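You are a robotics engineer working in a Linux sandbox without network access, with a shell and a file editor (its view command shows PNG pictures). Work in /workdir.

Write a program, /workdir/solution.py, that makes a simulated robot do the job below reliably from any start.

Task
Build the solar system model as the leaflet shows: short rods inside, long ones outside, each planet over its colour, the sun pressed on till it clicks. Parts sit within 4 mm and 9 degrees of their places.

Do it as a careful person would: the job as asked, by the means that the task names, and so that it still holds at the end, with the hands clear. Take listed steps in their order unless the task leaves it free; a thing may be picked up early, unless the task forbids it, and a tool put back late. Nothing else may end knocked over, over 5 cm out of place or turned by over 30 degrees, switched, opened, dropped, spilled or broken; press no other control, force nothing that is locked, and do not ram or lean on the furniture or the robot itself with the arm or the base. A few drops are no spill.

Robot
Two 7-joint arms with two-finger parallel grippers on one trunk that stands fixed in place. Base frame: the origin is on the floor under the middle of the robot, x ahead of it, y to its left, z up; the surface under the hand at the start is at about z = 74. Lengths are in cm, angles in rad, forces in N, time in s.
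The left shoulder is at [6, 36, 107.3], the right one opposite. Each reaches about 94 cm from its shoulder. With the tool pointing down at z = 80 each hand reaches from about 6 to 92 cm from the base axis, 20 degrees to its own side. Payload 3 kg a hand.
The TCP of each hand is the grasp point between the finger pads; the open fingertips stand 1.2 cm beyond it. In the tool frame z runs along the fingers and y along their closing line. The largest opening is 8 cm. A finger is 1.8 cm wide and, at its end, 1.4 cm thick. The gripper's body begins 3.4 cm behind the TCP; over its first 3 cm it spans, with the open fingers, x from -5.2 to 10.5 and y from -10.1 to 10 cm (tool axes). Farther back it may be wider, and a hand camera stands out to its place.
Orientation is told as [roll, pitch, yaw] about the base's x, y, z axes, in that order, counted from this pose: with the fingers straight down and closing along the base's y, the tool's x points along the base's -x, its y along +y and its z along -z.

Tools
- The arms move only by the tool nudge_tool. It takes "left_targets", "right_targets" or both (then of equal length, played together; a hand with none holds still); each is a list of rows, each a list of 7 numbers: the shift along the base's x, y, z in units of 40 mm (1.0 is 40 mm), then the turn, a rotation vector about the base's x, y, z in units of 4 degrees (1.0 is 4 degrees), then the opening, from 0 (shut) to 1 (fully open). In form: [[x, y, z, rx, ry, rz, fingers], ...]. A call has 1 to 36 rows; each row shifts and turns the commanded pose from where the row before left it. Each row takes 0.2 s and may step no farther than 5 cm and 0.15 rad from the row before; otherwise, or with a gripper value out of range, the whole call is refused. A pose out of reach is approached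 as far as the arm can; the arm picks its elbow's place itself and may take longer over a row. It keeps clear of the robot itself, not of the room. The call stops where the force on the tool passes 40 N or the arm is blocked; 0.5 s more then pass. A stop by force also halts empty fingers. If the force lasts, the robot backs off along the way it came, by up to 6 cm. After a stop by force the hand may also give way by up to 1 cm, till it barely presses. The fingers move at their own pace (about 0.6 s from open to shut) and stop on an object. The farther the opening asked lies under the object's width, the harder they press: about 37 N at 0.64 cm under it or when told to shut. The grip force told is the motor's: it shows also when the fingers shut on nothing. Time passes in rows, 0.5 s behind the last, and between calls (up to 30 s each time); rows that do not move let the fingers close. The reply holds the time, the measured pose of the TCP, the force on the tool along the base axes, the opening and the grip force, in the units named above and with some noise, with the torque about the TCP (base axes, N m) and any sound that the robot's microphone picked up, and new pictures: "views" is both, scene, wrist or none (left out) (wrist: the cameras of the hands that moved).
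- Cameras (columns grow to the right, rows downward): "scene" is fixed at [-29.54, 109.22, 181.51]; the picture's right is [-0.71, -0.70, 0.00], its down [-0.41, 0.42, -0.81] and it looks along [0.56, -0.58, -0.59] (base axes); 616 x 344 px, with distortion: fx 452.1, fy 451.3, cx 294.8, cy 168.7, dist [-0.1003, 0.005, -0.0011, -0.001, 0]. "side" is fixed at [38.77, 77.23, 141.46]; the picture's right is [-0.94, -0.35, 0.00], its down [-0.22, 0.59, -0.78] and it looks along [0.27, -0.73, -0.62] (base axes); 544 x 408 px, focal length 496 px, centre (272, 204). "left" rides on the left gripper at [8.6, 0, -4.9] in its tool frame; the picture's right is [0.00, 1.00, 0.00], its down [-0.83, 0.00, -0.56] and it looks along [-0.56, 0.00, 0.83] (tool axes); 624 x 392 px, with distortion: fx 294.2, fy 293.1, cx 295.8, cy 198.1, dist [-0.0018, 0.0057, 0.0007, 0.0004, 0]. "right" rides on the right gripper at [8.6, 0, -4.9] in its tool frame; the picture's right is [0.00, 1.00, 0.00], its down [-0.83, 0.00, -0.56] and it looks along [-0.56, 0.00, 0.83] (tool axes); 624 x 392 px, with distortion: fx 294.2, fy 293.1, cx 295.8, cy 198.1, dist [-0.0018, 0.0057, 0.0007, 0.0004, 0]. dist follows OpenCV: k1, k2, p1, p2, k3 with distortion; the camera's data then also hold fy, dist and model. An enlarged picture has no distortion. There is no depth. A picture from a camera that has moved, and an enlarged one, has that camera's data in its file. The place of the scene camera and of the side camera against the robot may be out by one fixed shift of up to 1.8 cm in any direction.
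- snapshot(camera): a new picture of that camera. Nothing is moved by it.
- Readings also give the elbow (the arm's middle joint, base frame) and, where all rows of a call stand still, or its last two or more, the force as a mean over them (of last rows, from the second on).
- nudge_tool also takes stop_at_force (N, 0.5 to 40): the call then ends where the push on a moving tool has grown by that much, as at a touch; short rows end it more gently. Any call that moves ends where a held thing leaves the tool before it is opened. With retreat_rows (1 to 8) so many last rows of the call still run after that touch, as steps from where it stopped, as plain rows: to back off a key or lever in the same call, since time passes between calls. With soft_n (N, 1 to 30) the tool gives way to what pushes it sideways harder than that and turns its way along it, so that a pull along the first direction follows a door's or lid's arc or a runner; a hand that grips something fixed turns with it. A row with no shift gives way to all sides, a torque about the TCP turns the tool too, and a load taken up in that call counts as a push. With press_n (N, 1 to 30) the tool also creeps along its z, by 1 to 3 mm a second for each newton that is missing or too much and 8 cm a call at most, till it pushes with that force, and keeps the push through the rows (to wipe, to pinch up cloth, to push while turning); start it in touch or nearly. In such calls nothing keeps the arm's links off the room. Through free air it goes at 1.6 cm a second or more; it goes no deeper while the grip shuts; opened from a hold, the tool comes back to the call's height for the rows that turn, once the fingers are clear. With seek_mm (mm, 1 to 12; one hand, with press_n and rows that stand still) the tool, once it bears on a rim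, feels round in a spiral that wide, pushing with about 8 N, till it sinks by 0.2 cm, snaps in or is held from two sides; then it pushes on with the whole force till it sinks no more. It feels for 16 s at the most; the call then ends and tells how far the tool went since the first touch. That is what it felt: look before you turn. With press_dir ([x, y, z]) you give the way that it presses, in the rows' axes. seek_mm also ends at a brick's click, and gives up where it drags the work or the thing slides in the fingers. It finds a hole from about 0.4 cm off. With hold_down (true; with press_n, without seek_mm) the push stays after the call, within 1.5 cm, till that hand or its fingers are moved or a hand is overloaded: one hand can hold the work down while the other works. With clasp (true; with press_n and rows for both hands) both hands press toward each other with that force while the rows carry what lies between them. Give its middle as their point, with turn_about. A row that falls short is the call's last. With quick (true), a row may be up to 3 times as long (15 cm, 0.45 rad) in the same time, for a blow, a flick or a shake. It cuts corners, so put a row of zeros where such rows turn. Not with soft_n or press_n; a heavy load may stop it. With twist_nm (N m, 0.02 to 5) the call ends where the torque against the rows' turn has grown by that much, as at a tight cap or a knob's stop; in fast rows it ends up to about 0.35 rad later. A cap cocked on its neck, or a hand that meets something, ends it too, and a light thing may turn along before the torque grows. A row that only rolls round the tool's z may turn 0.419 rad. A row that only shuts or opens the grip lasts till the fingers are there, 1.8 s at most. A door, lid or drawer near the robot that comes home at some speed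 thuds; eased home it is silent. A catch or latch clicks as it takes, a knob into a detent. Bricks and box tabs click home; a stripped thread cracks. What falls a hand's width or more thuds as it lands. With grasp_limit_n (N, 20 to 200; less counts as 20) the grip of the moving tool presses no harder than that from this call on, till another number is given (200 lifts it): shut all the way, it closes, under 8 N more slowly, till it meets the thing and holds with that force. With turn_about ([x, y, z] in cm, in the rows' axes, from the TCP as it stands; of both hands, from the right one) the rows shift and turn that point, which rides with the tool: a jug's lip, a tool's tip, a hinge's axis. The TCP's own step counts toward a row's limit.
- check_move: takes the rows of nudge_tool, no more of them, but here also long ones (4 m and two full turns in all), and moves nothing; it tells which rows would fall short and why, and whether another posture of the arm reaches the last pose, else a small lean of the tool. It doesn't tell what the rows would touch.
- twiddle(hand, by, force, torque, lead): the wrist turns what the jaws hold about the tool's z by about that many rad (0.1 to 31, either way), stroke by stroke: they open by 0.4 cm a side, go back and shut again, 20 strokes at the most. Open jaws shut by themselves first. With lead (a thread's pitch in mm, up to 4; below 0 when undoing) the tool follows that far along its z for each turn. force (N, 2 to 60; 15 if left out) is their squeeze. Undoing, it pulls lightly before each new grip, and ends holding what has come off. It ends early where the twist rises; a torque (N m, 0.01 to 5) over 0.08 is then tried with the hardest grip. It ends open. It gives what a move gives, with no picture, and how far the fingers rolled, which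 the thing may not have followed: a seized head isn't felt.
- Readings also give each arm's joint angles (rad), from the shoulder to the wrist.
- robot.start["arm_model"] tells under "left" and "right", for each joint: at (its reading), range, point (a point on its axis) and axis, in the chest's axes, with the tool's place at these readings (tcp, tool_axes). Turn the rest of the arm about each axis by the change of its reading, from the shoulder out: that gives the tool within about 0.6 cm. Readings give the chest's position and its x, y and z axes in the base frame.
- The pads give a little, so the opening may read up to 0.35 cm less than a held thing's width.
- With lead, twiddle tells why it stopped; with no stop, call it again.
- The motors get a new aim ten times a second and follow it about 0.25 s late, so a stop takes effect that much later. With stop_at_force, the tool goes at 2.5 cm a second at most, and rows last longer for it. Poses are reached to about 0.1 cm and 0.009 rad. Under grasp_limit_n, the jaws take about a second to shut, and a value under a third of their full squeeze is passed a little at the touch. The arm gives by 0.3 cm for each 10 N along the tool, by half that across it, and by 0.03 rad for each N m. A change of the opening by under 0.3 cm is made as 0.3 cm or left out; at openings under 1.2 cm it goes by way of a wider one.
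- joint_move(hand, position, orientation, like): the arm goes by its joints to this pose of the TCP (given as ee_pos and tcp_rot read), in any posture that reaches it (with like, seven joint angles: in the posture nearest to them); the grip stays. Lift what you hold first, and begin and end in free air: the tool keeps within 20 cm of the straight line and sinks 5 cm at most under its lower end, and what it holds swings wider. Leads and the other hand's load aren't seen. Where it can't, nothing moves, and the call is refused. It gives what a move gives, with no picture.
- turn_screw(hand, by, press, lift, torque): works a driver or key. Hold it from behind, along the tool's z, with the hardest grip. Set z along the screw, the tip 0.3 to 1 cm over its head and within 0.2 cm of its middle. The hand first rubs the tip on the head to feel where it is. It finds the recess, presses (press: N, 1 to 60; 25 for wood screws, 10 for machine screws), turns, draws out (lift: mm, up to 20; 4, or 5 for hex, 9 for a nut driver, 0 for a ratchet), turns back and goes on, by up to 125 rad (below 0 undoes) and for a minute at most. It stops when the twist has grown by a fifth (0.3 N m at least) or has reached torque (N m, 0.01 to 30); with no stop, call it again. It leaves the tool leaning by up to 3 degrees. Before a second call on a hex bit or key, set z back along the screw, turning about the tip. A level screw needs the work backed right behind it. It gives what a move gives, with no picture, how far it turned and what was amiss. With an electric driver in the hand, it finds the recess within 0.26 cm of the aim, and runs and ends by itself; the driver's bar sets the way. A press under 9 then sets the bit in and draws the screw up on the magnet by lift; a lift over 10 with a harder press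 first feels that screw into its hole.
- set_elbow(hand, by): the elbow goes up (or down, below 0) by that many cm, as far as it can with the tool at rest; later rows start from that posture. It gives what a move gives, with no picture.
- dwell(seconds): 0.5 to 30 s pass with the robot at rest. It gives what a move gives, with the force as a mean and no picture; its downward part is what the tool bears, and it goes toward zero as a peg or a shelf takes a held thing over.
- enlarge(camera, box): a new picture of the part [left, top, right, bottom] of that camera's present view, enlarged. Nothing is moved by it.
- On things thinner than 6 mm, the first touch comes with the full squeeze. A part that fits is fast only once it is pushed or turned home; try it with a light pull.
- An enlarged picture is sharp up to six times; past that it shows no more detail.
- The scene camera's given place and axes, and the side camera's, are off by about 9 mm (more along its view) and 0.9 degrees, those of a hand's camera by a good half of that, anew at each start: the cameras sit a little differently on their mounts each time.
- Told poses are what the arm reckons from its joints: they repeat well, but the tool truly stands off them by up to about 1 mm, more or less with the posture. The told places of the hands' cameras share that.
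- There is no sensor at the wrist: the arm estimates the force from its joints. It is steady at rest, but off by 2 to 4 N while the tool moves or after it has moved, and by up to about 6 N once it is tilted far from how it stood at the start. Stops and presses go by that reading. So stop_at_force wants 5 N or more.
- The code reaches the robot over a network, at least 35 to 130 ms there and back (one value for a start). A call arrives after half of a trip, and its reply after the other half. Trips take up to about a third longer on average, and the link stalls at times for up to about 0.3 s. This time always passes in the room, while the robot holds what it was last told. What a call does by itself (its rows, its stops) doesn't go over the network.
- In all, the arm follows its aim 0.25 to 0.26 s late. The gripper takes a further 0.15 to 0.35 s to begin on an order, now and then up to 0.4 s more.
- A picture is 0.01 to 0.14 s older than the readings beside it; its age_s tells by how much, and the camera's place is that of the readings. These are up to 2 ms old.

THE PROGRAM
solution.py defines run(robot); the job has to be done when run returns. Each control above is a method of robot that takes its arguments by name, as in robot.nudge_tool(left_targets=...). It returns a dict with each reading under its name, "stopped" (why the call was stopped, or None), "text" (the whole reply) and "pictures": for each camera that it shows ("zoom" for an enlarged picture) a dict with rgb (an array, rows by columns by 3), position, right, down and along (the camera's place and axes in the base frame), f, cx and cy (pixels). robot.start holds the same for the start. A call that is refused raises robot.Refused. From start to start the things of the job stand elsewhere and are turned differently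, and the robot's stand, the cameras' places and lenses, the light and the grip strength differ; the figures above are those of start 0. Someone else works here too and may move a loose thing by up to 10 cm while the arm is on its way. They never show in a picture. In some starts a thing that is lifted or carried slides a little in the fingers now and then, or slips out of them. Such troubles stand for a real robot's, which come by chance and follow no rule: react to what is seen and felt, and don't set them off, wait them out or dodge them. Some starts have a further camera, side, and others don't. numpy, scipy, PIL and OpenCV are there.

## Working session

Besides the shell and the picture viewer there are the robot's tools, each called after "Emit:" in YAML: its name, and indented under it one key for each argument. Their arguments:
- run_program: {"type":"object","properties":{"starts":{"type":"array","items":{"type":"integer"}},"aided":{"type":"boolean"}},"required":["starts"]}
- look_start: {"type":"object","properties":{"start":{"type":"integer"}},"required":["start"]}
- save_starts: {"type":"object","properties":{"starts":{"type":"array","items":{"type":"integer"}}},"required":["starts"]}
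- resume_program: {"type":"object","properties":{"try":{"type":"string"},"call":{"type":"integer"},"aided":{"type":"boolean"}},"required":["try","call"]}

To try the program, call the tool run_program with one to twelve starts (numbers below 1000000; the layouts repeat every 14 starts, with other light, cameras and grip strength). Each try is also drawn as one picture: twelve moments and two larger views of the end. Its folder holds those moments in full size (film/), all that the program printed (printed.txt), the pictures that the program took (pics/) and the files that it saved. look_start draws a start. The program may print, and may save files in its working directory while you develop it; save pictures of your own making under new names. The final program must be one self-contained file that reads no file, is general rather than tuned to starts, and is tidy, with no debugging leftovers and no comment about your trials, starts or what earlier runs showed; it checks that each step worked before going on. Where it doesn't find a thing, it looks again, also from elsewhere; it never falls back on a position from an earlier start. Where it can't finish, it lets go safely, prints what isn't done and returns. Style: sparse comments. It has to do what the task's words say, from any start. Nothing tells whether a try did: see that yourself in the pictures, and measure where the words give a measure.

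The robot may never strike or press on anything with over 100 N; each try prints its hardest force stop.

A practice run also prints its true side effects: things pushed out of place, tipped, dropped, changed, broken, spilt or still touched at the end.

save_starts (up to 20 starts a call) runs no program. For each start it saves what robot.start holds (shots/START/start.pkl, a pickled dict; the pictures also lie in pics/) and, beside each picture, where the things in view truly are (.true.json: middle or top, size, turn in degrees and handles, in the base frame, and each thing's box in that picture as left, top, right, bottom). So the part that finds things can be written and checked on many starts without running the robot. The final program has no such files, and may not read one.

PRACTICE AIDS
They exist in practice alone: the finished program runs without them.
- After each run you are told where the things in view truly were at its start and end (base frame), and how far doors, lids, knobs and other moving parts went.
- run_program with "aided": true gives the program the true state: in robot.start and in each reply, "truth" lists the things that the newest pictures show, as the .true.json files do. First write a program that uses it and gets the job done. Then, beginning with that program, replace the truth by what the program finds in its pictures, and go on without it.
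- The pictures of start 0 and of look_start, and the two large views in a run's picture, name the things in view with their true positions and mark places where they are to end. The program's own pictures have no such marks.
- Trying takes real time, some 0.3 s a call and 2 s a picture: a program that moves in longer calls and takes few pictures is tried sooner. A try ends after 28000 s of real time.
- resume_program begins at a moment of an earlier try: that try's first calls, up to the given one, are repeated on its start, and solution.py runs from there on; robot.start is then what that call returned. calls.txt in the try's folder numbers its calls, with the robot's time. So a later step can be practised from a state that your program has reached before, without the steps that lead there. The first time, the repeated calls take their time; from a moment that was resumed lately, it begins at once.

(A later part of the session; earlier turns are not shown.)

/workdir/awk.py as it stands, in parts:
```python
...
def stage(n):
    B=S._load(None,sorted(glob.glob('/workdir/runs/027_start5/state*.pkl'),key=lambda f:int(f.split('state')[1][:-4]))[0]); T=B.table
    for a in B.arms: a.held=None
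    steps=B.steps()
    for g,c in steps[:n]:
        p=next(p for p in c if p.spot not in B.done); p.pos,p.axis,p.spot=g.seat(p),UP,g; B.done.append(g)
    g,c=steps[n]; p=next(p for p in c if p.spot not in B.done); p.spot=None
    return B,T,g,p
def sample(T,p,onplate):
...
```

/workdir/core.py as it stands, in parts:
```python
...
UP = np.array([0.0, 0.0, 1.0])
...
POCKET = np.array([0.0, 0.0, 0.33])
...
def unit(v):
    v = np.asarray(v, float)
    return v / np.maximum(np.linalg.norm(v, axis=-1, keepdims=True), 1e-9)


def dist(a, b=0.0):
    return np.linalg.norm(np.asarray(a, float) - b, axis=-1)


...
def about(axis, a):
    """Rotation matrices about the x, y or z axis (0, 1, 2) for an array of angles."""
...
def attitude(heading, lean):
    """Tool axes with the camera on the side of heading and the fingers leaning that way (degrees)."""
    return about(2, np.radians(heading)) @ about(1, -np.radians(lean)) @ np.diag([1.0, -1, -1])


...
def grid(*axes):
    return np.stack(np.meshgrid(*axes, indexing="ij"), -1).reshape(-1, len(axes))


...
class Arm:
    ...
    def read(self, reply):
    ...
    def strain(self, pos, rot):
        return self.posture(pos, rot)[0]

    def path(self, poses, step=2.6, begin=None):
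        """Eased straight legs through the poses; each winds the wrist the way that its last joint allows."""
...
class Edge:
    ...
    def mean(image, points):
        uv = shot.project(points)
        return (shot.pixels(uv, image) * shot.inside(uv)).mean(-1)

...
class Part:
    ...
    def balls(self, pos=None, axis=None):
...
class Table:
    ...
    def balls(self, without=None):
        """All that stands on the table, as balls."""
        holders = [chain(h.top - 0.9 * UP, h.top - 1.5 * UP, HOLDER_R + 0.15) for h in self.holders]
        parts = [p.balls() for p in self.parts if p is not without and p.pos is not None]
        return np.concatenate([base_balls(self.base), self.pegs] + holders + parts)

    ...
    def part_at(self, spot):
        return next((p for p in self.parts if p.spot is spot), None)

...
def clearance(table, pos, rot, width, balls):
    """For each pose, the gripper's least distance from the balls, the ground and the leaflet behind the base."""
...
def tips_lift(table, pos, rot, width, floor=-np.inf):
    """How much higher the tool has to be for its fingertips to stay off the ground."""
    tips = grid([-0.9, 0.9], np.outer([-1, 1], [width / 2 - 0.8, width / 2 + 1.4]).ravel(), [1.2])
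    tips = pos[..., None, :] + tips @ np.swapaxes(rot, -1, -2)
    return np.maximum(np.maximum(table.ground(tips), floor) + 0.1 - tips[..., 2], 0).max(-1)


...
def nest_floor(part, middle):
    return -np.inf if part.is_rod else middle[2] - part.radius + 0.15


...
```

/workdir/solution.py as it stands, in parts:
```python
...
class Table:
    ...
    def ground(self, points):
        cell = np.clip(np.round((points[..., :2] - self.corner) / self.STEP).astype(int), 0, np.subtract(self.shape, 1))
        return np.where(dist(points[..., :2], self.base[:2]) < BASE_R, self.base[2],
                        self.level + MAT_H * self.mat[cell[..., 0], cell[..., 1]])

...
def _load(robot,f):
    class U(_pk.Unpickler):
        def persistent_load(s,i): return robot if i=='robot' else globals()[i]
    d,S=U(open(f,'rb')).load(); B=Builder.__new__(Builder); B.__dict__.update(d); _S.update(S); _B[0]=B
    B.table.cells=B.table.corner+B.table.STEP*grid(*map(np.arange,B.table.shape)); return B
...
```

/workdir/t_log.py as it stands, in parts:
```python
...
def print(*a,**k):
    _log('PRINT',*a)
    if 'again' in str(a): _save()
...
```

```bash
cd /workdir; for s in 36 39; do python3 lg.py 028_start$s | cut -c1-140 | head -70; done
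```

```text
== 028_start36
#146 measure_rod [-0.11,0.03,0.0] tilt 0.0 0.39
#183 roll_of 14.0 0.65
#199 PLAN Venus [76.07,31.89,75.75] tilt 0 left flat None [66.0,9.55,74.5] 165/15 142/15 early 0.00 cost 19.0
#237 TRUTH Venus held [0.05,-0.03,0.25] tilt 2 believed 0
#264 TRUTH Earth held [0.11,-0.19,0.24] tilt 3 believed 0
#339 TRUTH a long rod [88.5,-2.1,84.1] [3.68,-10.3,3.3] tilt 1 believed 0
#357 call right [72.48,-29.89,89.14] [0.6,-1.6,1.2] 0.0 stopped
#357 PRINT a long rod slipped from the fingers; trying again
#358 TRUTH a long rod [73.4,-28.0,75.0] [4.74,13.87,-4.0] tilt 90 believed 0
#360 loose_poses []
#363 loose_poses []
#366 loose_poses [(np.float64(0.44),'[75.3,-30.95,74.9]','[-0.04,1.0,0.0]')]
#369 measure_rod [-0.18,0.19,0.0] tilt 0.8 0.31
#372 loose_poses []
#375 loose_poses []
#380 loose_poses [(np.float64(0.31),'[63.1,4.05,74.9]','[0.04,1.0,0.0]')]
#383 measure_rod [-0.31,-0.28,0.0] tilt 1.5 0.12
#386 loose_poses [(np.float64(0.71),'[93.3,-4.15,76.7]','[0.04,1.0,0.0]')]
#391 measure_rod [0.59,0.1,0.0] tilt 2.4 0.25
#396 loose_poses []
#401 loose_poses [(np.float64(0.3),'[83.3,-9.75,76.7]','[0.5,0.87,0.0]')]
#404 measure_rod [-0.4,-0.79,0.0] tilt 7.3 0.29
#407 loose_poses [(np.float64(0.61),'[93.3,-2.75,76.7]','[-0.09,1.0,0.0]'),(np.float64(0.39),'[75.3,-31.75,74.9]','[-0.04,1.0,0.0]')]
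#410 measure_rod [0.38,0.12,0.0] tilt 0.1 0.15
#413 measure_rod [-0.11,0.4,0.0] tilt 0.6 0.33
#416 loose_poses []
#416 SEARCH a long rod False [-0.05,1.0,0.0]
#416 PRINT a long rod is not in sight; trying again
#419 loose_poses [(np.float64(0.59),'[63.7,-2.75,76.7]','[0.09,1.0,0.0]'),(np.float64(0.33),'[63.3,-10.95,74.9]','[0.04,1.0,0.0]')]
#422 measure_rod [0.21,0.35,0.0] tilt 5.7 0.15
#425 measure_rod [0.78,1.02,0.0] tilt 6.1 0.14
#430 loose_poses []
#433 loose_poses [(np.float64(0.42),'[75.3,-30.95,74.9]','[-0.09,1.0,0.0]')]
#436 measure_rod [0.06,-0.49,0.0] tilt 1.2 0.31
#439 loose_poses []
#443 loose_poses [(np.float64(0.32),'[83.3,-27.55,74.9]','[0.0,1.0,0.0]')]
#446 measure_rod [0.66,0.0,0.0] tilt 0.0 0.11
#451 loose_poses []
#454 loose_poses [(np.float64(0.66),'[93.3,-5.35,76.7]','[0.09,1.0,0.0]')]
#459 measure_rod [0.35,0.39,0.0] tilt 5.0 0.21
#464 loose_poses []
#469 loose_poses []
#472 loose_poses [(np.float64(0.37),'[75.3,-31.55,74.9]','[-0.09,1.0,0.0]')]
#475 measure_rod [0.01,0.84,0.0] tilt 0.8 0.28
#478 loose_poses [(np.float64(0.34),'[93.1,-45.75,74.9]','[1.0,0.04,0.0]'),(np.float64(0.34),'[85.9,-45.35,74.9]','[-1.0,0.09,0.0]')]
#481 measure_rod [-0.28,0.07,0.0] tilt 2.2 0.09
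#484 measure_rod [0.39,-0.53,0.0] tilt 5.1 0.16
#484 SEARCH a long rod False [-1.0,-0.0,0.0]
#484 PRINT a long rod is not in sight; trying again
#487 loose_poses [(np.float64(0.6),'[63.7,-5.55,76.7]','[-0.09,1.0,0.0]'),(np.float64(0.33),'[75.5,-31.35,74.9]','[-0.09,1.0,0.0]')]
#490 measure_rod [0.57,-0.03,0.0] tilt 4.0 0.10
#493 measure_rod [-0.02,0.16,0.0] tilt 1.1 0.25
#496 loose_poses []
#499 loose_poses [(np.float64(0.4),'[75.3,-30.95,74.9]','[-0.09,1.0,0.0]')]
#502 measure_rod [0.73,-0.26,0.0] tilt 1.8 0.33
#505 loose_poses []
#508 loose_poses []
#513 loose_poses []
#516 loose_poses [(np.float64(0.68),'[93.3,-5.15,76.7]','[0.09,1.0,0.0]')]
#521 measure_rod [0.01,0.44,0.0] tilt 7.2 0.21
#526 loose_poses []
#531 loose_poses [(np.float64(0.33),'[63.1,-10.95,74.9]','[-0.13,0.99,0.0]'),(np.float64(0.31),'[83.3,-9.75,76.7]','[0.5,0.87,0.0]')]
#534 measure_rod [-0.9,0.68,0.0] tilt 2.6 0.17
#537 measure_rod [-0.33,-0.6,0.0] tilt 5.7 0.29
#540 loose_poses [(np.float64(0.61),'[93.3,-2.75,76.7]','[-0.09,1.0,0.0]'),(np.float64(0.34),'[93.7,-10.75,74.9]','[0.0,1.0,0.0]')]
#543 measure_rod [0.22,-0.38,0.0] tilt 0.3 0.13
#546 measure_rod [0.42,0.4,0.0] tilt 0.1 0.10
#549 loose_poses [(np.float64(0.43),'[75.3,-29.95,74.9]','[-0.13,0.99,0.0]')]
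#552 measure_rod [0.6,-0.95,0.0] tilt 3.6 0.27
== 028_start39
#118 call right [72.99,13.81,91.56] [-1.5,1.6,1.9] 0.0 heard: thud | stopped
#118 PRINT a short rod slipped from the fingers; trying again
#119 TRUTH a short rod [69.3,15.1,76.8] [0.72,-22.79,-0.47] tilt 90 believed 0
#123 loose_poses [(np.float64(0.89),'[69.38,15.09,76.72]','[-0.98,0.17,0.0]'),(np.float64(0.45),'[63.78,9.49,76.72]','[-0.17,0.98,0.0]')]
#129 SEARCH a short rod [69.32,15.07,76.72] [-0.97,0.26,0.0]
#129 PRINT no hand can make the next move; trying again
#129 PRINT no hand can make the next move; trying again
#129 PRINT no hand can make the next move; trying again
#129 PRINT no hand can make the next move; trying again
#129 PRINT no hand can make the next move; trying again
#129 PRINT no hand can make the next move; trying again
#129 PRINT no hand can make the next move; trying again
#129 PRINT no hand can make the next move; trying again
#133 PRINT not done: a short rod,a short rod,a short rod,a short rod,Mercury,Venus,Earth,Mars,a long rod,a long rod,a long rod,a long rod,Ju
```

```bash
cd /workdir
for s in 31 32 33 34 35 37 38 40; do python3 lg.py 028_start$s | cut -c1-130 | grep -v 'roll_of\|the model is built\|measure_rod.*0.4[0-9]$'; done; python3 dv.py 028_start36 360,363,366,369,375,433 3 .9; cp /tmp/m.png /tmp/m1.png; python3 dv.py 028_start39 123,126,129 3 .9
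```

```text
== 028_start31
#143 call left [77.89,8.81,82.68] [0.1,0.2,1.4] 0.7 stopped
#192 TRUTH Mercury held [0.17,0.01,0.27] tilt 2 believed 0
#204 PLAN Venus [82.35,20.78,75.71] tilt 0 left flat None [66.0,14.55,74.46] -15/15 -38/15 early 0.00 cost 20.9
#282 TRUTH Mars [90.2,32.7,75.7] [6.06,0.37,0.1] tilt 0 believed 0
#283 measure_ball Mars [-0.38,-0.08,0.02] 0.01
#283 PRINT Mars is not where it was; trying again
#286 loose_poses [(np.float64(0.8),'[90.1,32.65,75.56]','[0.0,0.0,1.0]'),(np.float64(0.7),'[89.9,32.65,77.31]','[0.0,0.0,1.0]')]
#289 SEARCH Mars [90.22,32.63,75.51] [0.0,0.0,1.0]
#398 call right [79.73,-18.94,89.07] [1.4,-1.2,-0.5] 1.32 stopped
#398 PRINT Jupiter slipped from the fingers; trying again
#399 TRUTH Jupiter [83.8,-15.6,77.2] [1.0,1.0,1.0] tilt 110 believed None
#401 loose_poses [(np.float64(0.47),'[84.3,-15.95,76.91]','[0.0,0.0,1.0]'),(np.float64(0.36),'[83.7,-16.55,78.66]','[0.0,0.0,1.0]'
#404 measure_ball Jupiter [-0.03,-0.02,0.36] 0.65
#404 axis_of 76.1 vs 76.1
#404 SEARCH Jupiter [84.27,-15.98,77.02] [-0.1,-0.97,0.24]
#405 PLAN Jupiter [84.27,-15.98,77.02] tilt 76 right flat None [67.5,-1.95,76.26] 82/40 -165/-35 early 0.00 cost 19.3
#414 TRUTH Jupiter [84.3,-16.0,77.1] [0.04,0.02,0.06] tilt 104 believed 76
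#418 TRUTH Jupiter held [0.01,0.03,0.08] tilt 180 believed 0
#421 TRUTH Jupiter [67.4,-1.9,78.9] [-0.03,0.06,0.0] tilt 180 believed 0
#425 axis_of 177.9 vs 177.9
#426 PLAN Jupiter [67.41,-1.87,78.82] tilt 178 right holder None [68.54,-19.47,76.46] -15/70 -30/-40 early 0.00 cost 57.2
#447 axis_of 73.2 vs 3.0
#447 seated Jupiter [-0.14,0.05,-0.16] 73
#450 PLAN Jupiter [68.4,-19.42,78.8] tilt 73 left flat None [66.0,-12.45,74.46] -30/50 -128/-25 early 0.00 cost 16.5
#501 seated Jupiter [0.04,-0.1,0.3] 0
#515 PRINT the fingers do not get down to Saturn; trying again
#529 PRINT the fingers do not get down to Saturn; trying again
#569 TRUTH Uranus held [0.03,0.09,0.27] tilt 0 believed 0
#608 measure_ball Mercury [0.79,0.07,-0.02] 0.62
#608 seated Mercury [0.79,0.07,-0.02] 0
#609 TRUTH Mercury [73.3,1.0,81.6] [-0.77,-0.0,0.12] tilt 0 believed 0
== 028_start32
#145 call left [70.43,23.43,87.67] [-0.4,-0.9,-1.5] 0.0 stopped
#145 PRINT a short rod slipped from the fingers; trying again
#146 TRUTH a short rod [69.8,27.9,77.3] [1.14,-15.81,-0.01] tilt 0 believed 0
#148 loose_poses [(np.float64(0.54),'[92.38,16.59,76.76]','[-0.17,0.98,0.0]'),(np.float64(0.51),'[92.38,5.59,76.76]','[0.13,0.99,0
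#151 measure_rod [-0.74,-0.74,0.0] tilt 5.6 0.21
#154 measure_rod [-0.16,0.02,0.0] tilt 2.9 0.17
#159 loose_poses [(np.float64(0.46),'[69.78,27.79,77.31]','[0.0,0.0,1.0]'),(np.float64(0.36),'[62.98,16.99,74.96]','[-0.04,1.0,0.0
#162 SEARCH a short rod [69.69,27.99,77.31] [0.0,0.0,1.0]
#180 call left [73.14,3.86,82.71] [-0.8,-1.2,0.6] 0.72 stopped
#257 seated Mercury [-0.06,0.0,0.24] 0
#261 check left hand would fall short: row 9,10,11,12,13,14,15,16,17,18,19,20,21,22,23,24,25,26,27,28,29,30,31,32 (row 9: joint 5,
#274 UNWIND left
#294 check left hand would fall short: row 12,13,14,15 (row 12: joint 2,7 at its end (1 is at the shoulder); short by 3.4 cm and 0
#346 measure_rod [-0.14,0.23,0.0] tilt 0.0 0.50
#453 call left [88.55,13.0,88.1] [-2.1,2.0,1.1] 5.04 stopped
#468 TRUTH moved Jupiter [88.4,13.0,85.9] [88.4,12.8,85.9] [0,0,0]
== 028_start33
#51 TRUTH Saturn [83.8,-46.6,75.9] [-0.52,0.27,0.08] tilt 0 believed 0
#264 call left [74.55,36.3,87.15] [0.9,-0.6,-0.9] 0.0 stopped
#264 PRINT Mars slipped from the fingers; trying again
#265 TRUTH Mars [66.9,35.4,75.8] [1.0,1.0,1.0] tilt 136 believed None
#267 loose_poses [(np.float64(0.52),'[66.92,35.53,75.57]','[0.0,0.0,1.0]'),(np.float64(0.43),'[67.32,35.53,77.32]','[0.0,0.0,1.0]'
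#270 axis_of 135.4 vs 135.4
#270 SEARCH Mars [66.98,35.33,75.7] [0.7,0.09,-0.71]
#271 PLAN Mars [66.98,35.33,75.7] tilt 135 left holder None [68.68,22.05,76.47] 120/10 60/-30 early 0.00 cost 70.3
#289 axis_of 114.1 vs 3.7
#289 seated Mars [-0.17,-0.04,-0.14] 114
#290 PLAN Mars [68.51,22.01,77.43] tilt 114 left flat None [67.52,-2.07,76.27] 98/60 172/-45 early 0.00 cost 33.6
#308 TRUTH Mars [67.3,-2.1,77.5] [-0.28,-0.02,-0.49] tilt 0 believed 11
#325 call right [72.03,-5.38,85.07] [-0.1,-0.5,0.9] 0.0 stopped
#325 PRINT Mars slipped from the fingers; trying again
#326 TRUTH Mars [66.8,-4.2,77.6] [-6.34,1.84,-3.86] tilt 85 believed 0
#328 measure_ball Mars [-1.33,-0.03,-0.07] 0.19
#331 loose_poses [(np.float64(0.8),'[66.92,-4.27,77.37]','[0.0,0.0,1.0]'),(np.float64(0.7),'[67.12,-4.27,79.12]','[0.0,0.0,1.0]')]
#334 SEARCH Mars [66.75,-4.33,77.32] [0.0,0.0,1.0]
#343 TRUTH Mars [66.7,-4.1,77.6] [-0.04,0.17,0.19] tilt 87 believed 0
#347 TRUTH Mars held [0.02,0.1,0.09] tilt 87 believed 0
#347 axis_of 88.5 vs 87.9
#347 PRINT Mars has turned in the fingers; trying again
#348 PLAN Mars [73.11,-5.77,84.69] tilt 89 right socket 5 [69.0,7.01,77.77] 90/15 150/-5 early 0.00 cost 50.0
#357 TRUTH Mars [69.0,7.0,79.1] [-0.19,0.19,0.09] tilt 60 believed 69
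#359 seated Mars [-0.02,-0.07,0.17] 69
#362 PLAN Mars [68.98,6.94,79.04] tilt 69 left flat None [67.52,0.93,76.27] 150/20 172/-40 early 0.00 cost 25.1
#369 TRUTH Mars [69.0,7.0,79.2] [-0.06,0.01,0.13] tilt 60 believed 69
#373 TRUTH Mars held [-0.08,0.14,0.07] tilt 6 believed 10
#373 measure_ball Mars [0.01,-0.02,-0.38] 0.28
#373 PRINT Mars does not show in the fingers; trying again
#374 PLAN Mars [67.55,0.96,79.19] tilt 10 left flat None [67.52,0.93,76.27] 172/-42 172/-40 early 0.00 cost 17.3
#377 TRUTH Mars held [-0.08,0.14,0.07] tilt 6 believed 10
#377 measure_ball Mars [0.0,0.01,-0.02] 0.35
#380 TRUTH Mars [67.5,1.1,77.5] [-0.03,0.17,-0.27] tilt 0 believed 10
#419 call left [84.59,12.68,97.15] [0.9,-0.3,-1.5] 0.0 heard: thud | stopped
#419 PRINT a long rod slipped from the fingers; trying again
#420 TRUTH a long rod [83.0,9.6,80.9] [14.48,35.03,1.93] tilt 2 believed 0
#425 loose_poses [(np.float64(0.53),'[83.12,9.53,80.77]','[0.0,0.0,1.0]'),(np.float64(0.46),'[82.92,9.53,76.67]','[0.09,1.0,0.0]')
#428 SEARCH a long rod [83.01,9.57,80.77] [0.0,0.0,1.0]
#511 axis_of 148.4 vs 148.4
#514 PLAN Jupiter [54.85,-27.85,76.43] tilt 148 left holder None [68.52,-25.43,76.47] 112/-30 -45/55 early 0.00 cost 53.6
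#526 TRUTH Jupiter held [0.01,0.14,-0.01] tilt 65 believed 62
#526 measure_ball Jupiter [0.14,-0.08,-0.4] 0.80
#526 axis_of 65.4 vs 4.9
#532 TRUTH Jupiter [68.5,-24.6,78.8] [-0.07,0.88,-0.2] tilt 56 believed 65
#533 measure_ball Jupiter [0.01,0.76,0.0] 0.73
#533 axis_of 55.6 vs 11.7
#533 seated Jupiter [0.01,0.76,0.0] 56
#536 PLAN Jupiter [68.53,-24.67,78.97] tilt 56 right flat None [66.02,-12.57,74.47] 142/50 -128/-5 early 0.00 cost 14.5
#584 measure_ball Saturn [-0.63,0.14,-0.27] 0.97
#659 seated Mercury [0.24,-0.01,-0.01] 0
#662 seated Mars [0.03,0.07,0.23] 0
== 028_start34
#126 measure_rod [-0.19,0.0,0.0] tilt 0.0 0.50
#179 TRUTH Mercury held [0.0,0.02,0.22] tilt 3 believed 0
#192 seated Mercury [-0.1,-0.1,0.3] 0
#198 PLAN Venus [74.01,25.48,75.74] tilt 0 left flat None [66.04,9.54,74.49] 165/15 142/15 early 0.00 cost 17.0
#231 TRUTH Venus held [-0.02,-0.13,0.26] tilt 2 believed 0
#315 measure_rod [-0.05,-0.01,0.0] tilt 0.0 0.50
#323 TRUTH a long rod held [0.0,-0.07,0.26] tilt 0 believed 0
#370 axis_of 148.4 vs 148.4
#371 PLAN Jupiter [54.24,-26.11,76.45] tilt 148 right holder None [68.62,-24.48,76.49] -60/-25 -38/65 early 0.00 cost 53.4
#390 axis_of 55.7 vs 4.3
#390 seated Jupiter [0.05,0.3,-0.0] 56
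#391 PLAN Jupiter [68.67,-24.18,78.99] tilt 56 right flat None [66.04,-17.46,74.49] 135/45 -135/-10 early 0.00 cost 15.6
#430 TRUTH Jupiter held [0.03,-0.02,0.25] tilt 0 believed 0
#449 TRUTH moved Jupiter [88.5,-2.0,85.9] [88.5,-2.2,85.9] [0,0,0]
#459 axis_of 5.0 vs 5.0
#515 seated Mars [-0.0,0.06,0.2] 0
#546 axis_of 3.8 vs 3.8
#546 seated Jupiter [-0.19,0.23,0.01] 0
#546 RESEAT Jupiter
#559 TRUTH moved Jupiter [88.4,-1.9,85.9] [88.2,-1.8,85.9] [0,0,0]
#560 seated Jupiter [-0.21,0.34,0.25] 0
#560 RESEAT Jupiter
#571 TRUTH Jupiter [88.2,-1.8,85.9] [-0.43,0.36,0.09] tilt 3 believed 0
#571 axis_of 4.3 vs 4.3
#571 seated Jupiter [-0.27,0.34,-0.01] 0
#574 measure_ball Jupiter [-0.17,0.36,-0.01] 0.94
#574 axis_of 4.5 vs 4.5
#574 seated Jupiter [-0.17,0.36,-0.01] 0
#599 TRUTH moved Jupiter [88.2,-1.8,85.9] [88.4,-1.8,85.9] [0,0,0]
#601 seated Jupiter [-0.22,0.28,0.27] 0
#601 RESEAT Jupiter
#611 TRUTH moved Jupiter [88.4,-1.8,85.9] [88.4,-2.0,85.9] [0,0,0]
#613 seated Jupiter [-0.12,0.09,0.23] 0
#613 RESEAT Jupiter
#624 seated Jupiter [0.05,0.26,-0.24] 0
== 028_start35
#175 check left hand would fall short: row 3,4,5,6,17,18,19,20,21,22,23,24,25 (row 3: joint 5,6 at its end (1 is at the shoulder);
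#188 UNWIND left
#268 measure_ball Mars [-0.12,-0.56,0.17] 1.00
#268 axis_of 180.0 vs 180.0
#272 PLAN Mars [58.24,34.88,75.13] tilt 180 right holder None [68.68,22.12,76.5] 53/40 -172/-40 early 0.00 cost 63.4
#275 axis_of 175.8 vs 4.2
#285 TRUTH Mars held [-0.12,-0.04,0.05] tilt 100 believed 96
#291 axis_of 95.5 vs 5.0
#291 seated Mars [-0.19,0.08,-0.12] 96
#294 PLAN Mars [68.49,22.2,77.48] tilt 96 left flat None [67.56,-1.96,76.3] 7/-35 23/60 early 0.00 cost 19.1
#305 TRUTH Mars held [-0.09,-0.02,0.05] tilt 4 believed 0
#513 TRUTH moved Jupiter [88.5,2.9,85.9] [88.5,3.2,85.9] [0,0,0]
#527 measure_ball Jupiter [-0.06,0.4,0.0] 0.92
#527 axis_of 4.5 vs 4.5
#527 seated Jupiter [-0.06,0.4,0.0] 0
#530 measure_ball Jupiter [0.12,0.49,0.01] 0.93
#530 axis_of 3.0 vs 3.0
#530 seated Jupiter [0.12,0.49,0.01] 0
#533 measure_ball Saturn [0.27,0.06,-0.44] 0.87
#533 seated Saturn [0.27,0.06,-0.44] 0
#534 TRUTH Saturn [68.9,7.1,85.3] [-0.34,-0.05,0.55] tilt 0 believed 0
#554 TRUTH moved Jupiter [88.5,3.2,85.9] [88.2,3.2,85.9] [0,0,0]
#555 seated Jupiter [-0.2,0.31,0.27] 0
#555 RESEAT Jupiter
#565 TRUTH moved Jupiter [88.2,3.2,85.9] [88.4,2.9,85.9] [0,0,0]
#567 seated Jupiter [-0.07,0.04,0.26] 0
#567 RESEAT Jupiter
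== 028_start37
#71 call right [78.39,-8.87,86.52] [0.6,-1.3,3.4] 5.64 stopped
#168 call left [77.87,-1.15,82.7] [0.3,0.0,-0.5] 0.68 stopped
== 028_start38
#126 call right [83.16,6.41,82.64] [-3.0,-1.2,2.9] 0.68 stopped
#175 call left [77.91,18.75,82.72] [0.7,-0.4,0.8] 0.68 stopped
#302 TRUTH Mars held [-0.08,0.02,0.16] tilt 4 believed 0
#420 seated Jupiter [0.1,-0.07,0.26] 0
#472 axis_of 7.2 vs 7.2
#477 PLAN Neptune [61.33,-15.39,75.69] tilt 7 left flat None [66.12,-2.47,74.55] 23/25 53/20 early 0.00 cost 12.6
#523 measure_ball Mercury [0.38,-0.08,-0.01] 0.67
#523 seated Mercury [0.38,-0.08,-0.01] 0
== 028_start40
#72 call right [78.51,-9.04,86.55] [-0.8,-0.2,-1.0] 5.62 stopped
#190 TRUTH Mercury [86.6,27.9,75.8] [0.1,0.07,0.36] tilt 10 believed 0
#194 TRUTH Mercury held [0.12,0.06,0.38] tilt 10 believed 1
#197 TRUTH Mercury held [0.17,-0.01,0.29] tilt 3 believed 0
#214 PLAN Venus [76.38,19.03,75.75] tilt 0 left flat None [66.04,4.57,74.5] 135/10 135/10 early 0.00 cost 13.9
#248 TRUTH Venus held [-0.04,0.07,0.29] tilt 1 believed 0
#330 call left [84.85,3.33,86.09] [0.7,0.9,3.5] 0.69 stopped
#358 TRUTH a long rod [88.4,-7.0,84.2] [3.55,-10.23,3.4] tilt 1 believed 0
#421 TRUTH Jupiter held [0.02,0.08,0.32] tilt 5 believed 0
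#421 axis_of 5.9 vs 3.0
#443 PRINT the fingers do not get down to Saturn; trying again
#458 axis_of 3.6 vs 3.7
#461 TRUTH Saturn held [-0.02,0.06,0.01] tilt 3 believed 0
#467 TRUTH moved Saturn [68.8,-2.9,85.3] [69.0,-2.9,85.3] [0,0,0]Traceback (most recent call last):
  File "/workdir/lg.py", line 23, in <module>
    if k=='TRUTH' and 'held' not in t and -1.2<nums[5]<0 and nums[2]>81 and max(map(abs,nums[3:5]))<.3: continue
                                               ~~~~^^^
IndexError: list index out of range
```

View /tmp/m1.png

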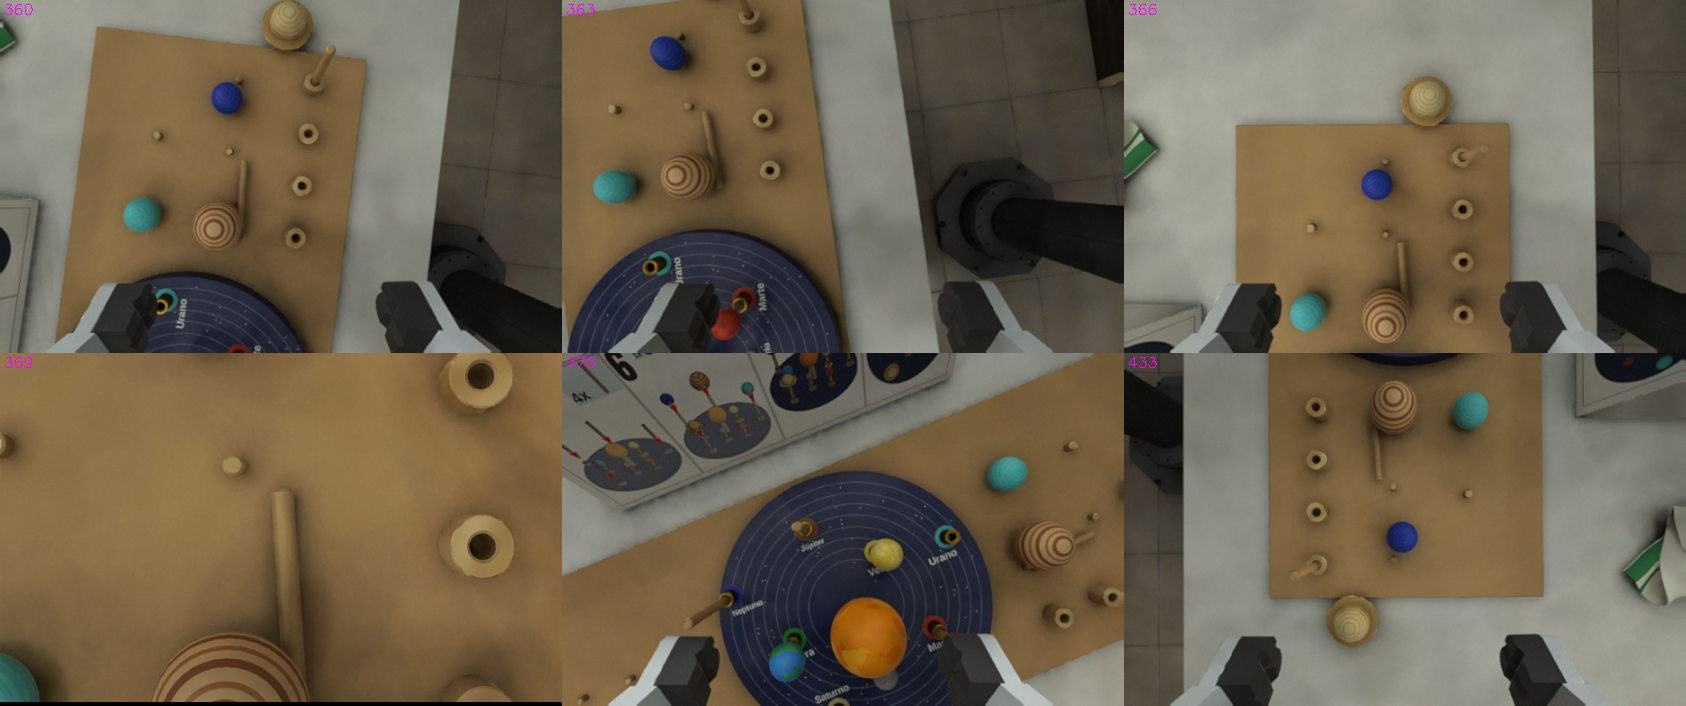

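View /tmp/m.png

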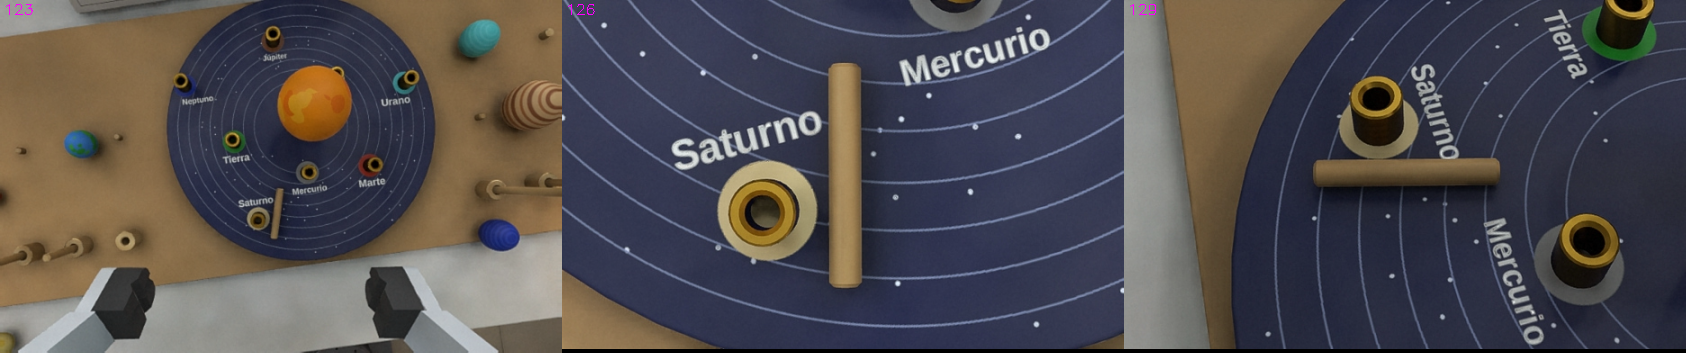

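```bash
cd /workdir
sed -i "s/if k=='TRUTH' and 'held' not in t and -1.2/if k=='TRUTH' and len(nums)>5 and 'held' not in t and -1.2/" lg.py
cat > /tmp/awk2.py <<'E'
import sys; sys.path.insert(0,'/workdir')
from awk import *
A0=attitude(*grid(np.arange(-180,180,7.5),np.arange(-50,81,10.)).T)
def feas(B,T,p,balls,extra,along,rots,grips,minsc=.2):
    for gr in grips:
        point=p.pos+gr*p.axis; R=rots
        if p.is_rod or p.name=='Saturn': R=R[np.abs(R[:,:,1]@p.axis)<.08]
        op=p.width+extra; pos=point-R@POCKET; lift=tips_lift(T,pos,R,op,nest_floor(p,p.pos)); pos=pos+lift[:,None]*UP
        ok=lift<(1.1 if p.is_rod else .8); pos,R=pos[ok],R[ok]
        if not len(R): continue
        ok=clearance(T,pos,R,op,balls)>minsc; pos,R=pos[ok],R[ok]
        if not len(R): continue
        ok=np.any([np.isfinite(a.strain(pos,R)) for a in B.arms],0); pos,R=pos[ok],R[ok]
        if not len(R): continue
        for way in [UP+0*pos]+([-R[:,:,2],unit(UP-R[:,:,2])] if along else []):
            g=np.min([clearance(T,pos+h*way,R,op,balls) for h in (1.5,3,4.5,7)],0)
            if (g>minsc).any(): return True
    return False
ROLL=np.concatenate([A0@about(0,np.radians(r)) for r in (-30,-15,15,30)])
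for n in map(int,sys.argv[1].split(',')):
    B,T,g,p=stage(n); R=[]; t0=time.time()
    seated=[q for q in T.parts[1:] if q.spot in B.done]
    def without(qs):
        qs=set(qs)|{T.part_at(T.rods[q.spot.index]) for q in qs if q.is_rod}
        old={q:q.pos for q in qs if q}
        for q in old: q.pos=None
        b=T.balls(p)
        for q in old: q.pos=old[q]
        return b
    for _ in range(int(sys.argv[2])):
        p.pos,p.axis=sample(T,p,1); b=T.balls(p); g0=[p.grip,-p.grip] if p.is_rod else [p.grip]; g1=np.linspace(-1,1,5)*(p.drop-.5) if p.is_rod else g0
        r0=feas(B,T,p,b,1.3,0,A0,g0); r1=r0 or feas(B,T,p,b,.7,0,A0,g1,.1); r2=r1 or feas(B,T,p,b,.7,1,A0,g1,.1)
        r3=r2 or not p.is_rod and feas(B,T,p,b,.7,1,ROLL,g1,.1)
        near=sorted(seated,key=lambda q:dist(q.pos,p.pos))
        r4=r1 or any(feas(B,T,p,without([q]),.7,0,A0,g1,.1) for q in near[:8])
        r5=r4 or feas(B,T,p,without(seated),.7,0,A0,g1,.1)
        r6=r5 or feas(B,T,p,without(seated),.7,1,A0,g1,.1)
        R.append((r0,r1,r2,r3,r4,r5,r6))
    print(n,p.name,'now/narrow/along/roll | one off/all off/all+along',np.mean(R,0).round(2),f'{(time.time()-t0)/len(R):.1f}s',flush=True)
E
(timeout 560 python3 /tmp/awk2.py 1,3,5,8 40 & timeout 560 python3 /tmp/awk2.py 11,13,14,16 40; wait)
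```

```text
1 a short rod now/narrow/along/roll | one off/all off/all+along [0.5  0.68 0.7  0.7  0.68 0.68 0.7 ] 0.0s
3 a short rod now/narrow/along/roll | one off/all off/all+along [0.45 0.55 0.62 0.62 0.62 0.62 0.72] 0.0s
11 a long rod now/narrow/along/roll | one off/all off/all+along [0.3  0.48 0.48 0.48 0.7  0.75 0.75] 0.1s
5 Mercury now/narrow/along/roll | one off/all off/all+along [0.52 0.52 0.55 0.57 0.62 0.62 0.82] 0.3s
8 Mars now/narrow/along/roll | one off/all off/all+along [0.45 0.45 0.45 0.62 0.72 0.72 0.75] 0.4s
13 Jupiter now/narrow/along/roll | one off/all off/all+along [0.28 0.3  0.3  0.42 0.5  0.62 0.72] 0.8s
14 Saturn now/narrow/along/roll | one off/all off/all+along [0.12 0.15 0.18 0.25 0.3  0.52 0.62] 0.3s
16 Neptune now/narrow/along/roll | one off/all off/all+along [0.25 0.25 0.38 0.38 0.52 0.72 0.75] 0.8s
```

```bash
cd /workdir && cat > /tmp/awk3.py <<'E'
import sys; sys.argv=['','','0']
exec(open('/tmp/awk2.py').read().split('for n in map')[0])
B,T,g,p=stage(5)
rows=[]
for nm,n,keep in (('Mercury',5,0),('Mercury',5,1),('Neptune',16,1)):
    B,T,g,p=stage(n)
    if not keep:
        for q in T.parts[1:]:
            if q.spot in B.done: q.pos=None
    b=T.balls(p); L=[]
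    for dx in np.arange(13,-14,-2):
        s=''
        for dy in np.arange(13,-14,-1):
            xy=T.base[:2]+[dx,dy]; p.pos=np.r_[xy,T.base[2]+p.radius]; p.axis=UP
            if np.hypot(dx,dy)>14: s+=' '; continue
            if (dist(b[:,:3],p.pos)-b[:,3]).min()<p.radius-.05: s+='o'; continue
            s+='.' if feas(B,T,p,b,.7,0,A0,[0],.1) else 'a' if feas(B,T,p,b,.7,1,A0,[0],.1) else 'r' if feas(B,T,p,b,.7,1,ROLL,[0],.1) else '#'
        L.append(s)
    rows.append(L)
for r in zip(*rows): print(' | '.join(r))
E
timeout 570 python3 /tmp/awk3.py
```

```text
        ###########         |         ###########         |         ###########        
     .####ooo#######a.      |      .####ooo########.      |      #####oooo########     
   ....###ooo#######....    |    .######ooo#######....    |    #######oooo##########   
 oo.....aaa##########.....  |  oo..rr##############.....  |  ooo#############oo####### 
ooo.......aaa##aoooo.....o. | ooo....rr#######oooor....o. | ooo############ooooo####ooo
.........aa######oo.....ooo | .....rr##########oo#....ooo | ..r#############oooo###oooo
.....oo...aaoooaaa......... | .....oo#####ooo####......r. | ...aoooo###ooooo######r##oa
....oooo..aaoooaa.......... | ....oooo####ooo####........ | ....oooo###ooooo######aaa..
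..........aaaaaaa.......... | .......############rrr..... | ....aoo######o######o#ra...
...........aoooa...ooo..... | ..........##ooo####ooo..... | ...aaa#####ooooo##ooooo....
 ............o......o.....  |  ............o......o.....  |  ...aa######ooorr##ooo.... 
   ...ooo...............    |    ...ooo...............    |    .aooooo##aa..........   
     .ooo.............      |      .ooo.............      |      aoooaaa..........     
        ...........         |         ...........         |         ...........        
```

```bash
cd /workdir && python3 lg.py 028_start31 502-545 | cut -c1-150; python3 lg.py 028_start40 432-460| cut -c1-150; python3 lg.py 028_start35 400-416 | grep -v fit_base | cut -c1-150; python3 lg.py 028_start35 488-515 | grep -v fit_base| cut -c1-150;  python3 lg.py 028_start34 425-452 | grep -v fit_base| cut -c1-150
```

```text
== 028_start31
#506 measure_ball Saturn [-0.06,0.0,-0.33] 0.97
#506 axis_of 0.8 vs 0.8
#507 PLAN Saturn [85.65,-43.35,75.66] tilt 0 right rod 5 [68.97,7.08,85.26] -68/25 -30/25 early 0.15 cost 12.7
#510 measure_ball Saturn [-0.03,0.06,0.0] 0.88
#510 axis_of 0.5 vs 0.5
#515 PRINT the fingers do not get down to Saturn; trying again
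#518 measure_ball Saturn [-0.0,-0.11,-0.0] 0.96
#518 axis_of 1.5 vs 1.5
#519 PLAN Saturn [85.62,-43.4,75.66] tilt 0 right rod 5 [68.97,7.08,85.26] 60/25 -15/25 early 0.15 cost 14.5
#523 measure_ball Saturn [0.01,0.02,-0.0] 0.90
#523 axis_of 0.4 vs 0.4
#529 PRINT the fingers do not get down to Saturn; trying again
#532 measure_ball Saturn [0.02,0.01,-0.32] 0.96
#532 axis_of 1.0 vs 1.0
#533 PLAN Saturn [85.67,-43.37,75.66] tilt 0 right rod 5 [68.97,7.08,85.26] -30/15 -30/15 early 0.15 cost 16.6
#537 measure_ball Saturn [-0.09,0.07,0.01] 0.81
#537 axis_of 0.4 vs 0.4
#543 took 5.64 [-0.05,0.0,0.32] [0.26,0.0,-0.97]
== 028_start40
#433 measure_ball Saturn [-0.31,-0.07,-0.32] 0.96
#433 axis_of 0.4 vs 0.4
#434 PLAN Saturn [85.23,-52.61,75.7] tilt 0 right rod 5 [69.05,-3.01,85.3] -75/25 -30/25 early 0.15 cost 15.8
#437 measure_ball Saturn [-0.07,-0.0,0.0] 0.80
#437 axis_of 0.1 vs 0.1
#443 PRINT the fingers do not get down to Saturn; trying again
#446 measure_ball Saturn [0.03,-0.09,-0.22] 0.96
#446 axis_of 0.7 vs 0.7
#447 PLAN Saturn [85.19,-52.7,75.7] tilt 0 right rod 5 [69.05,-3.01,85.3] -30/15 -30/15 early 0.15 cost 18.1
#450 measure_ball Saturn [-0.03,0.1,0.01] 0.85
#450 axis_of 0.9 vs 0.9
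#455 took 5.69 [0.03,0.0,0.3] [0.26,0.0,-0.97]
#458 TRUTH Saturn held [0.0,-0.02,0.12] tilt 0 believed 0
#458 measure_ball Saturn [-0.02,0.0,0.08] 0.65
#458 roll_of 26.3 0.88
#458 axis_of 3.6 vs 3.7
#458 held [0.03,0.01,0.22] [0.32,0.01,-0.95]
#459 fit_base [78.52,-9.03,76.29,0.0] 0.74
#459 sight [0.01,-0.08,-0.01]
== 028_start35
#400 measure_rod [-0.05,-0.01,0.0] tilt 0.0 0.70
#405 took 0.7 [-1.21,0.01,3.77] [0.34,-0.0,-0.94]
#407 TRUTH a long rod [69.0,7.2,84.2] [-15.88,-5.99,3.4] tilt 0 believed 0
#408 TRUTH a long rod held [-0.06,-0.01,0.1] tilt 0 believed 0
#408 sight [-0.05,0.05,-0.03]
#410 call right [68.9,7.23,84.87] [0.1,0.6,-0.5] 0.7 
#413 measure_rod [-0.07,-0.0,0.0] tilt 0.0 0.84
#413 seated a long rod [-0.07,-0.0,0.0] 0
#416 measure_ball Jupiter [-0.15,-0.05,-0.0] 0.97
#416 axis_of 0.4 vs 0.4
== 028_start35
#488 measure_ball Uranus [-0.04,0.05,0.04] 0.93
#488 seated Uranus [-0.04,0.05,0.04] 0
#491 measure_ball Neptune [-0.13,0.04,-0.1] 0.99
#491 axis_of 0.4 vs 0.4
#496 PLAN Neptune [62.83,-19.32,76.05] tilt 0 left rod 7 [84.87,13.23,85.3] -30/25 -75/25 early 0.15 cost 5.4
#499 measure_ball Neptune [0.01,-0.06,-0.0] 0.99
#499 axis_of 0.6 vs 0.6
#504 took 3.34 [0.04,0.0,0.39] [0.42,0.0,-0.91]
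#509 measure_ball Neptune [-0.02,0.05,0.06] 0.97
#509 roll_of 1.7 0.87
#509 axis_of 2.1 vs 2.0
#509 held [0.01,0.01,0.31] [0.45,-0.01,-0.89]
#510 sight [-0.01,0.01,-0.0]
#513 call left [84.81,13.37,85.3] [1.5,0.3,-0.8] 3.34 
#513 TRUTH moved Jupiter [88.5,2.9,85.9] [88.5,3.2,85.9] [0,0,0]
== 028_start34
#425 took 4.91 [0.0,-0.0,0.38] [0.5,0.0,-0.86]
#430 TRUTH Jupiter held [0.03,-0.02,0.25] tilt 0 believed 0
#430 measure_ball Jupiter [0.16,0.05,0.33] 0.96
#430 roll_of 21.0 0.92
#430 axis_of 0.2 vs 0.4
#430 held [0.31,-0.01,0.17] [0.5,0.0,-0.86]
#431 sight [0.04,0.02,-0.02]
#435 call right [88.19,-2.2,85.84] [2.2,0.1,2.5] 4.91 
#438 measure_ball Jupiter [-0.13,0.05,0.0] 0.95
#438 axis_of 1.0 vs 1.0
#438 seated Jupiter [-0.13,0.05,0.0] 0
#441 measure_ball Saturn [-0.13,-0.06,-0.23] 0.97
#441 axis_of 0.6 vs 0.6
#442 PLAN Saturn [79.22,-44.21,76.29] tilt 0 right rod 5 [68.98,2.06,85.29] -23/20 -30/20 early 0.15 cost 12.1
#445 measure_ball Saturn [-0.03,0.04,0.0] 0.88
#445 axis_of 0.3 vs 0.3
#449 TRUTH moved Jupiter [88.5,-2.0,85.9] [88.5,-2.2,85.9] [0,0,0]
#450 took 5.59 [0.15,0.0,-0.18] [0.34,0.0,-0.94]
```

```bash
cd /workdir && grep -n "" runs/028_start31/calls.txt | sed -n '510,516p;523,530p' | cut -c1-260; python3 dv.py 028_start31 506,510,523,537 4 .7; python3 - <<'E'
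import sys; sys.path.insert(0,'/workdir')
import solution as S, numpy as np
for r,xy in (('028_start31',(85.6,-43.4)),('028_start40',(85.2,-52.6))):
    B=S._load(None,f'/workdir/runs/{r}/state50.pkl'); T=B.table
    print(T.level,[ (dy,round(float(T.ground(np.array(xy)+[0,dy])),1)) for dy in (0,1,2,3,4,5)],[a.offset.round(2) for a in B.arms])
E
```

```text
510:510 882.8 s enlarge
511:511 885.3 s nudge_tool
512:512 886.5 s nudge_tool
513:513 888.5 s nudge_tool
514:514 889.4 s nudge_tool
515:515 891.8 s nudge_tool
516:516 891.8 s check_move
523:523 905.4 s enlarge
524:524 908.0 s nudge_tool
525:525 909.2 s nudge_tool
526:526 910.4 s nudge_tool
527:527 912.3 s nudge_tool
528:528 913.2 s nudge_tool
529:529 915.6 s nudge_tool
530:530 915.7 s check_move
73.86289844790151 [(0, 73.9), (1, 73.9), (2, 73.9), (3, 74.5), (4, 74.5), (5, 74.5)] [array([0.03, 0.02, 0.  ]), array([-0.03, -0.02, -0.  ])]
73.8962750344969 [(0, 73.9), (1, 73.9), (2, 74.5), (3, 74.5), (4, 74.5), (5, 74.5)] [array([ 0.02,  0.02, -0.  ]), array([-0.02, -0.02,  0.  ])]
```

View /tmp/m.png

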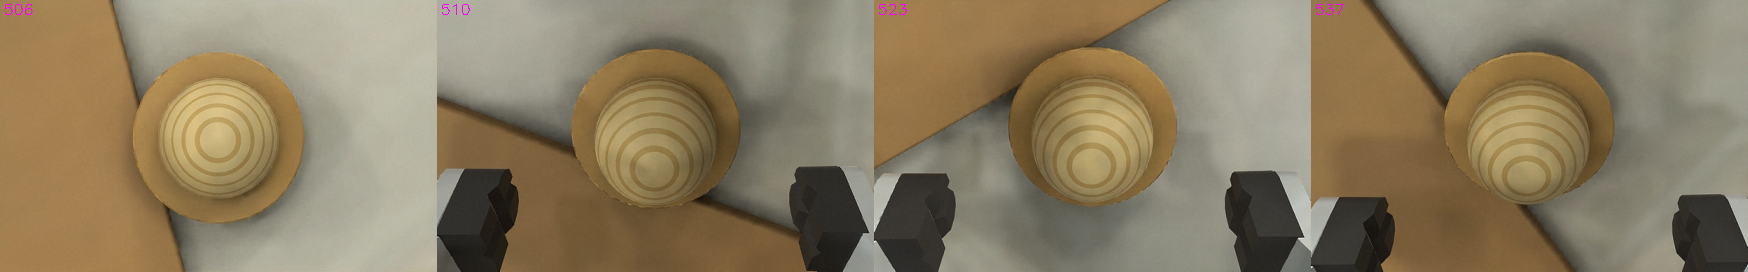

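```bash
cd /workdir && python3 lg.py 028_start34 536-631 | grep -i 'jupiter\|call\|base' | cut -c1-150; python3 lg.py 028_start35 416-440 | cut -c1-150
```

```text
#538 measure_ball Jupiter [-0.15,-0.06,0.0] 0.96
#543 call left [88.33,-2.09,86.09] [0.5,0.8,-1.8] 5.0 
#546 measure_ball Jupiter [-0.19,0.23,0.01] 0.94
#546 seated Jupiter [-0.19,0.23,0.01] 0
#546 RESEAT Jupiter
#547 PLAN Jupiter [88.33,-1.98,85.74] tilt 0 left rod 4 [88.52,-2.21,85.33] -23/40 -23/40 early 0.00 cost 2.7
#550 measure_ball Jupiter [0.06,0.13,0.0] 0.95
#557 call left [88.31,-2.08,86.0] [0.2,1.8,-1.3] 5.0 
#559 TRUTH moved Jupiter [88.4,-1.9,85.9] [88.2,-1.8,85.9] [0,0,0]
#560 measure_ball Jupiter [-0.21,0.34,0.25] 0.97
#560 seated Jupiter [-0.21,0.34,0.25] 0
#560 RESEAT Jupiter
#565 fit_base [78.69,-3.93,76.33,0.0] 0.71
#571 TRUTH Jupiter [88.2,-1.8,85.9] [-0.43,0.36,0.09] tilt 3 believed 0
#571 measure_ball Jupiter [-0.27,0.34,-0.01] 0.93
#571 seated Jupiter [-0.27,0.34,-0.01] 0
#574 measure_ball Jupiter [-0.17,0.36,-0.01] 0.94
#574 seated Jupiter [-0.17,0.36,-0.01] 0
#590 PLAN Jupiter [88.46,-1.81,85.72] tilt 0 left rod 4 [88.63,-2.16,85.33] -23/40 -23/40 early 0.00 cost 2.8
#593 measure_ball Jupiter [-0.26,-0.04,0.01] 0.96
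#598 call left [88.37,-2.1,86.02] [0.1,2.8,-0.3] 5.0 
#599 TRUTH moved Jupiter [88.2,-1.8,85.9] [88.4,-1.8,85.9] [0,0,0]
#601 measure_ball Jupiter [-0.22,0.28,0.27] 0.97
#601 seated Jupiter [-0.22,0.28,0.27] 0
#601 RESEAT Jupiter
#602 PLAN Jupiter [88.41,-1.88,86.01] tilt 0 left rod 4 [88.63,-2.16,85.33] -23/40 -23/40 early 0.00 cost 2.5
#605 measure_ball Jupiter [0.02,-0.02,-0.0] 0.96
#610 call left [88.42,-2.14,86.39] [1.3,1.2,-1.0] 5.0 
#611 TRUTH moved Jupiter [88.4,-1.8,85.9] [88.4,-2.0,85.9] [0,0,0]
#613 measure_ball Jupiter [-0.12,0.09,0.23] 0.96
#613 seated Jupiter [-0.12,0.09,0.23] 0
#613 RESEAT Jupiter
#618 fit_base [78.58,-3.95,76.24,0.0] 0.72
#624 measure_ball Jupiter [0.05,0.26,-0.24] 0.95
#624 seated Jupiter [0.05,0.26,-0.24] 0
== 028_start35
#416 measure_ball Jupiter [-0.15,-0.05,-0.0] 0.97
#416 axis_of 0.4 vs 0.4
#419 PLAN Jupiter [73.61,-19.22,76.9] tilt 0 left rod 4 [88.5,2.76,85.3] -15/35 -30/35 early 0.15 cost 6.9
#422 measure_ball Jupiter [-0.0,0.0,0.0] 0.91
#422 axis_of 0.4 vs 0.4
#427 took 4.98 [0.02,-0.0,0.35] [0.57,0.0,-0.82]
#430 TRUTH Jupiter held [0.03,0.02,0.15] tilt 0 believed 0
#430 measure_ball Jupiter [-0.04,0.01,0.14] 0.89
#430 roll_of 1.5 0.95
#430 axis_of 2.6 vs 2.6
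#430 held [0.06,0.01,0.22] [0.61,0.0,-0.79]
#431 fit_base [78.56,1.03,76.3,0.0] 0.82
#431 sight [0.03,-0.0,-0.02]
#435 call left [88.37,2.96,86.26] [1.2,0.2,3.8] 4.98 
#438 measure_ball Jupiter [-0.0,0.09,0.07] 0.97
#438 axis_of 0.6 vs 0.6
#438 seated Jupiter [-0.0,0.09,0.07] 0
```

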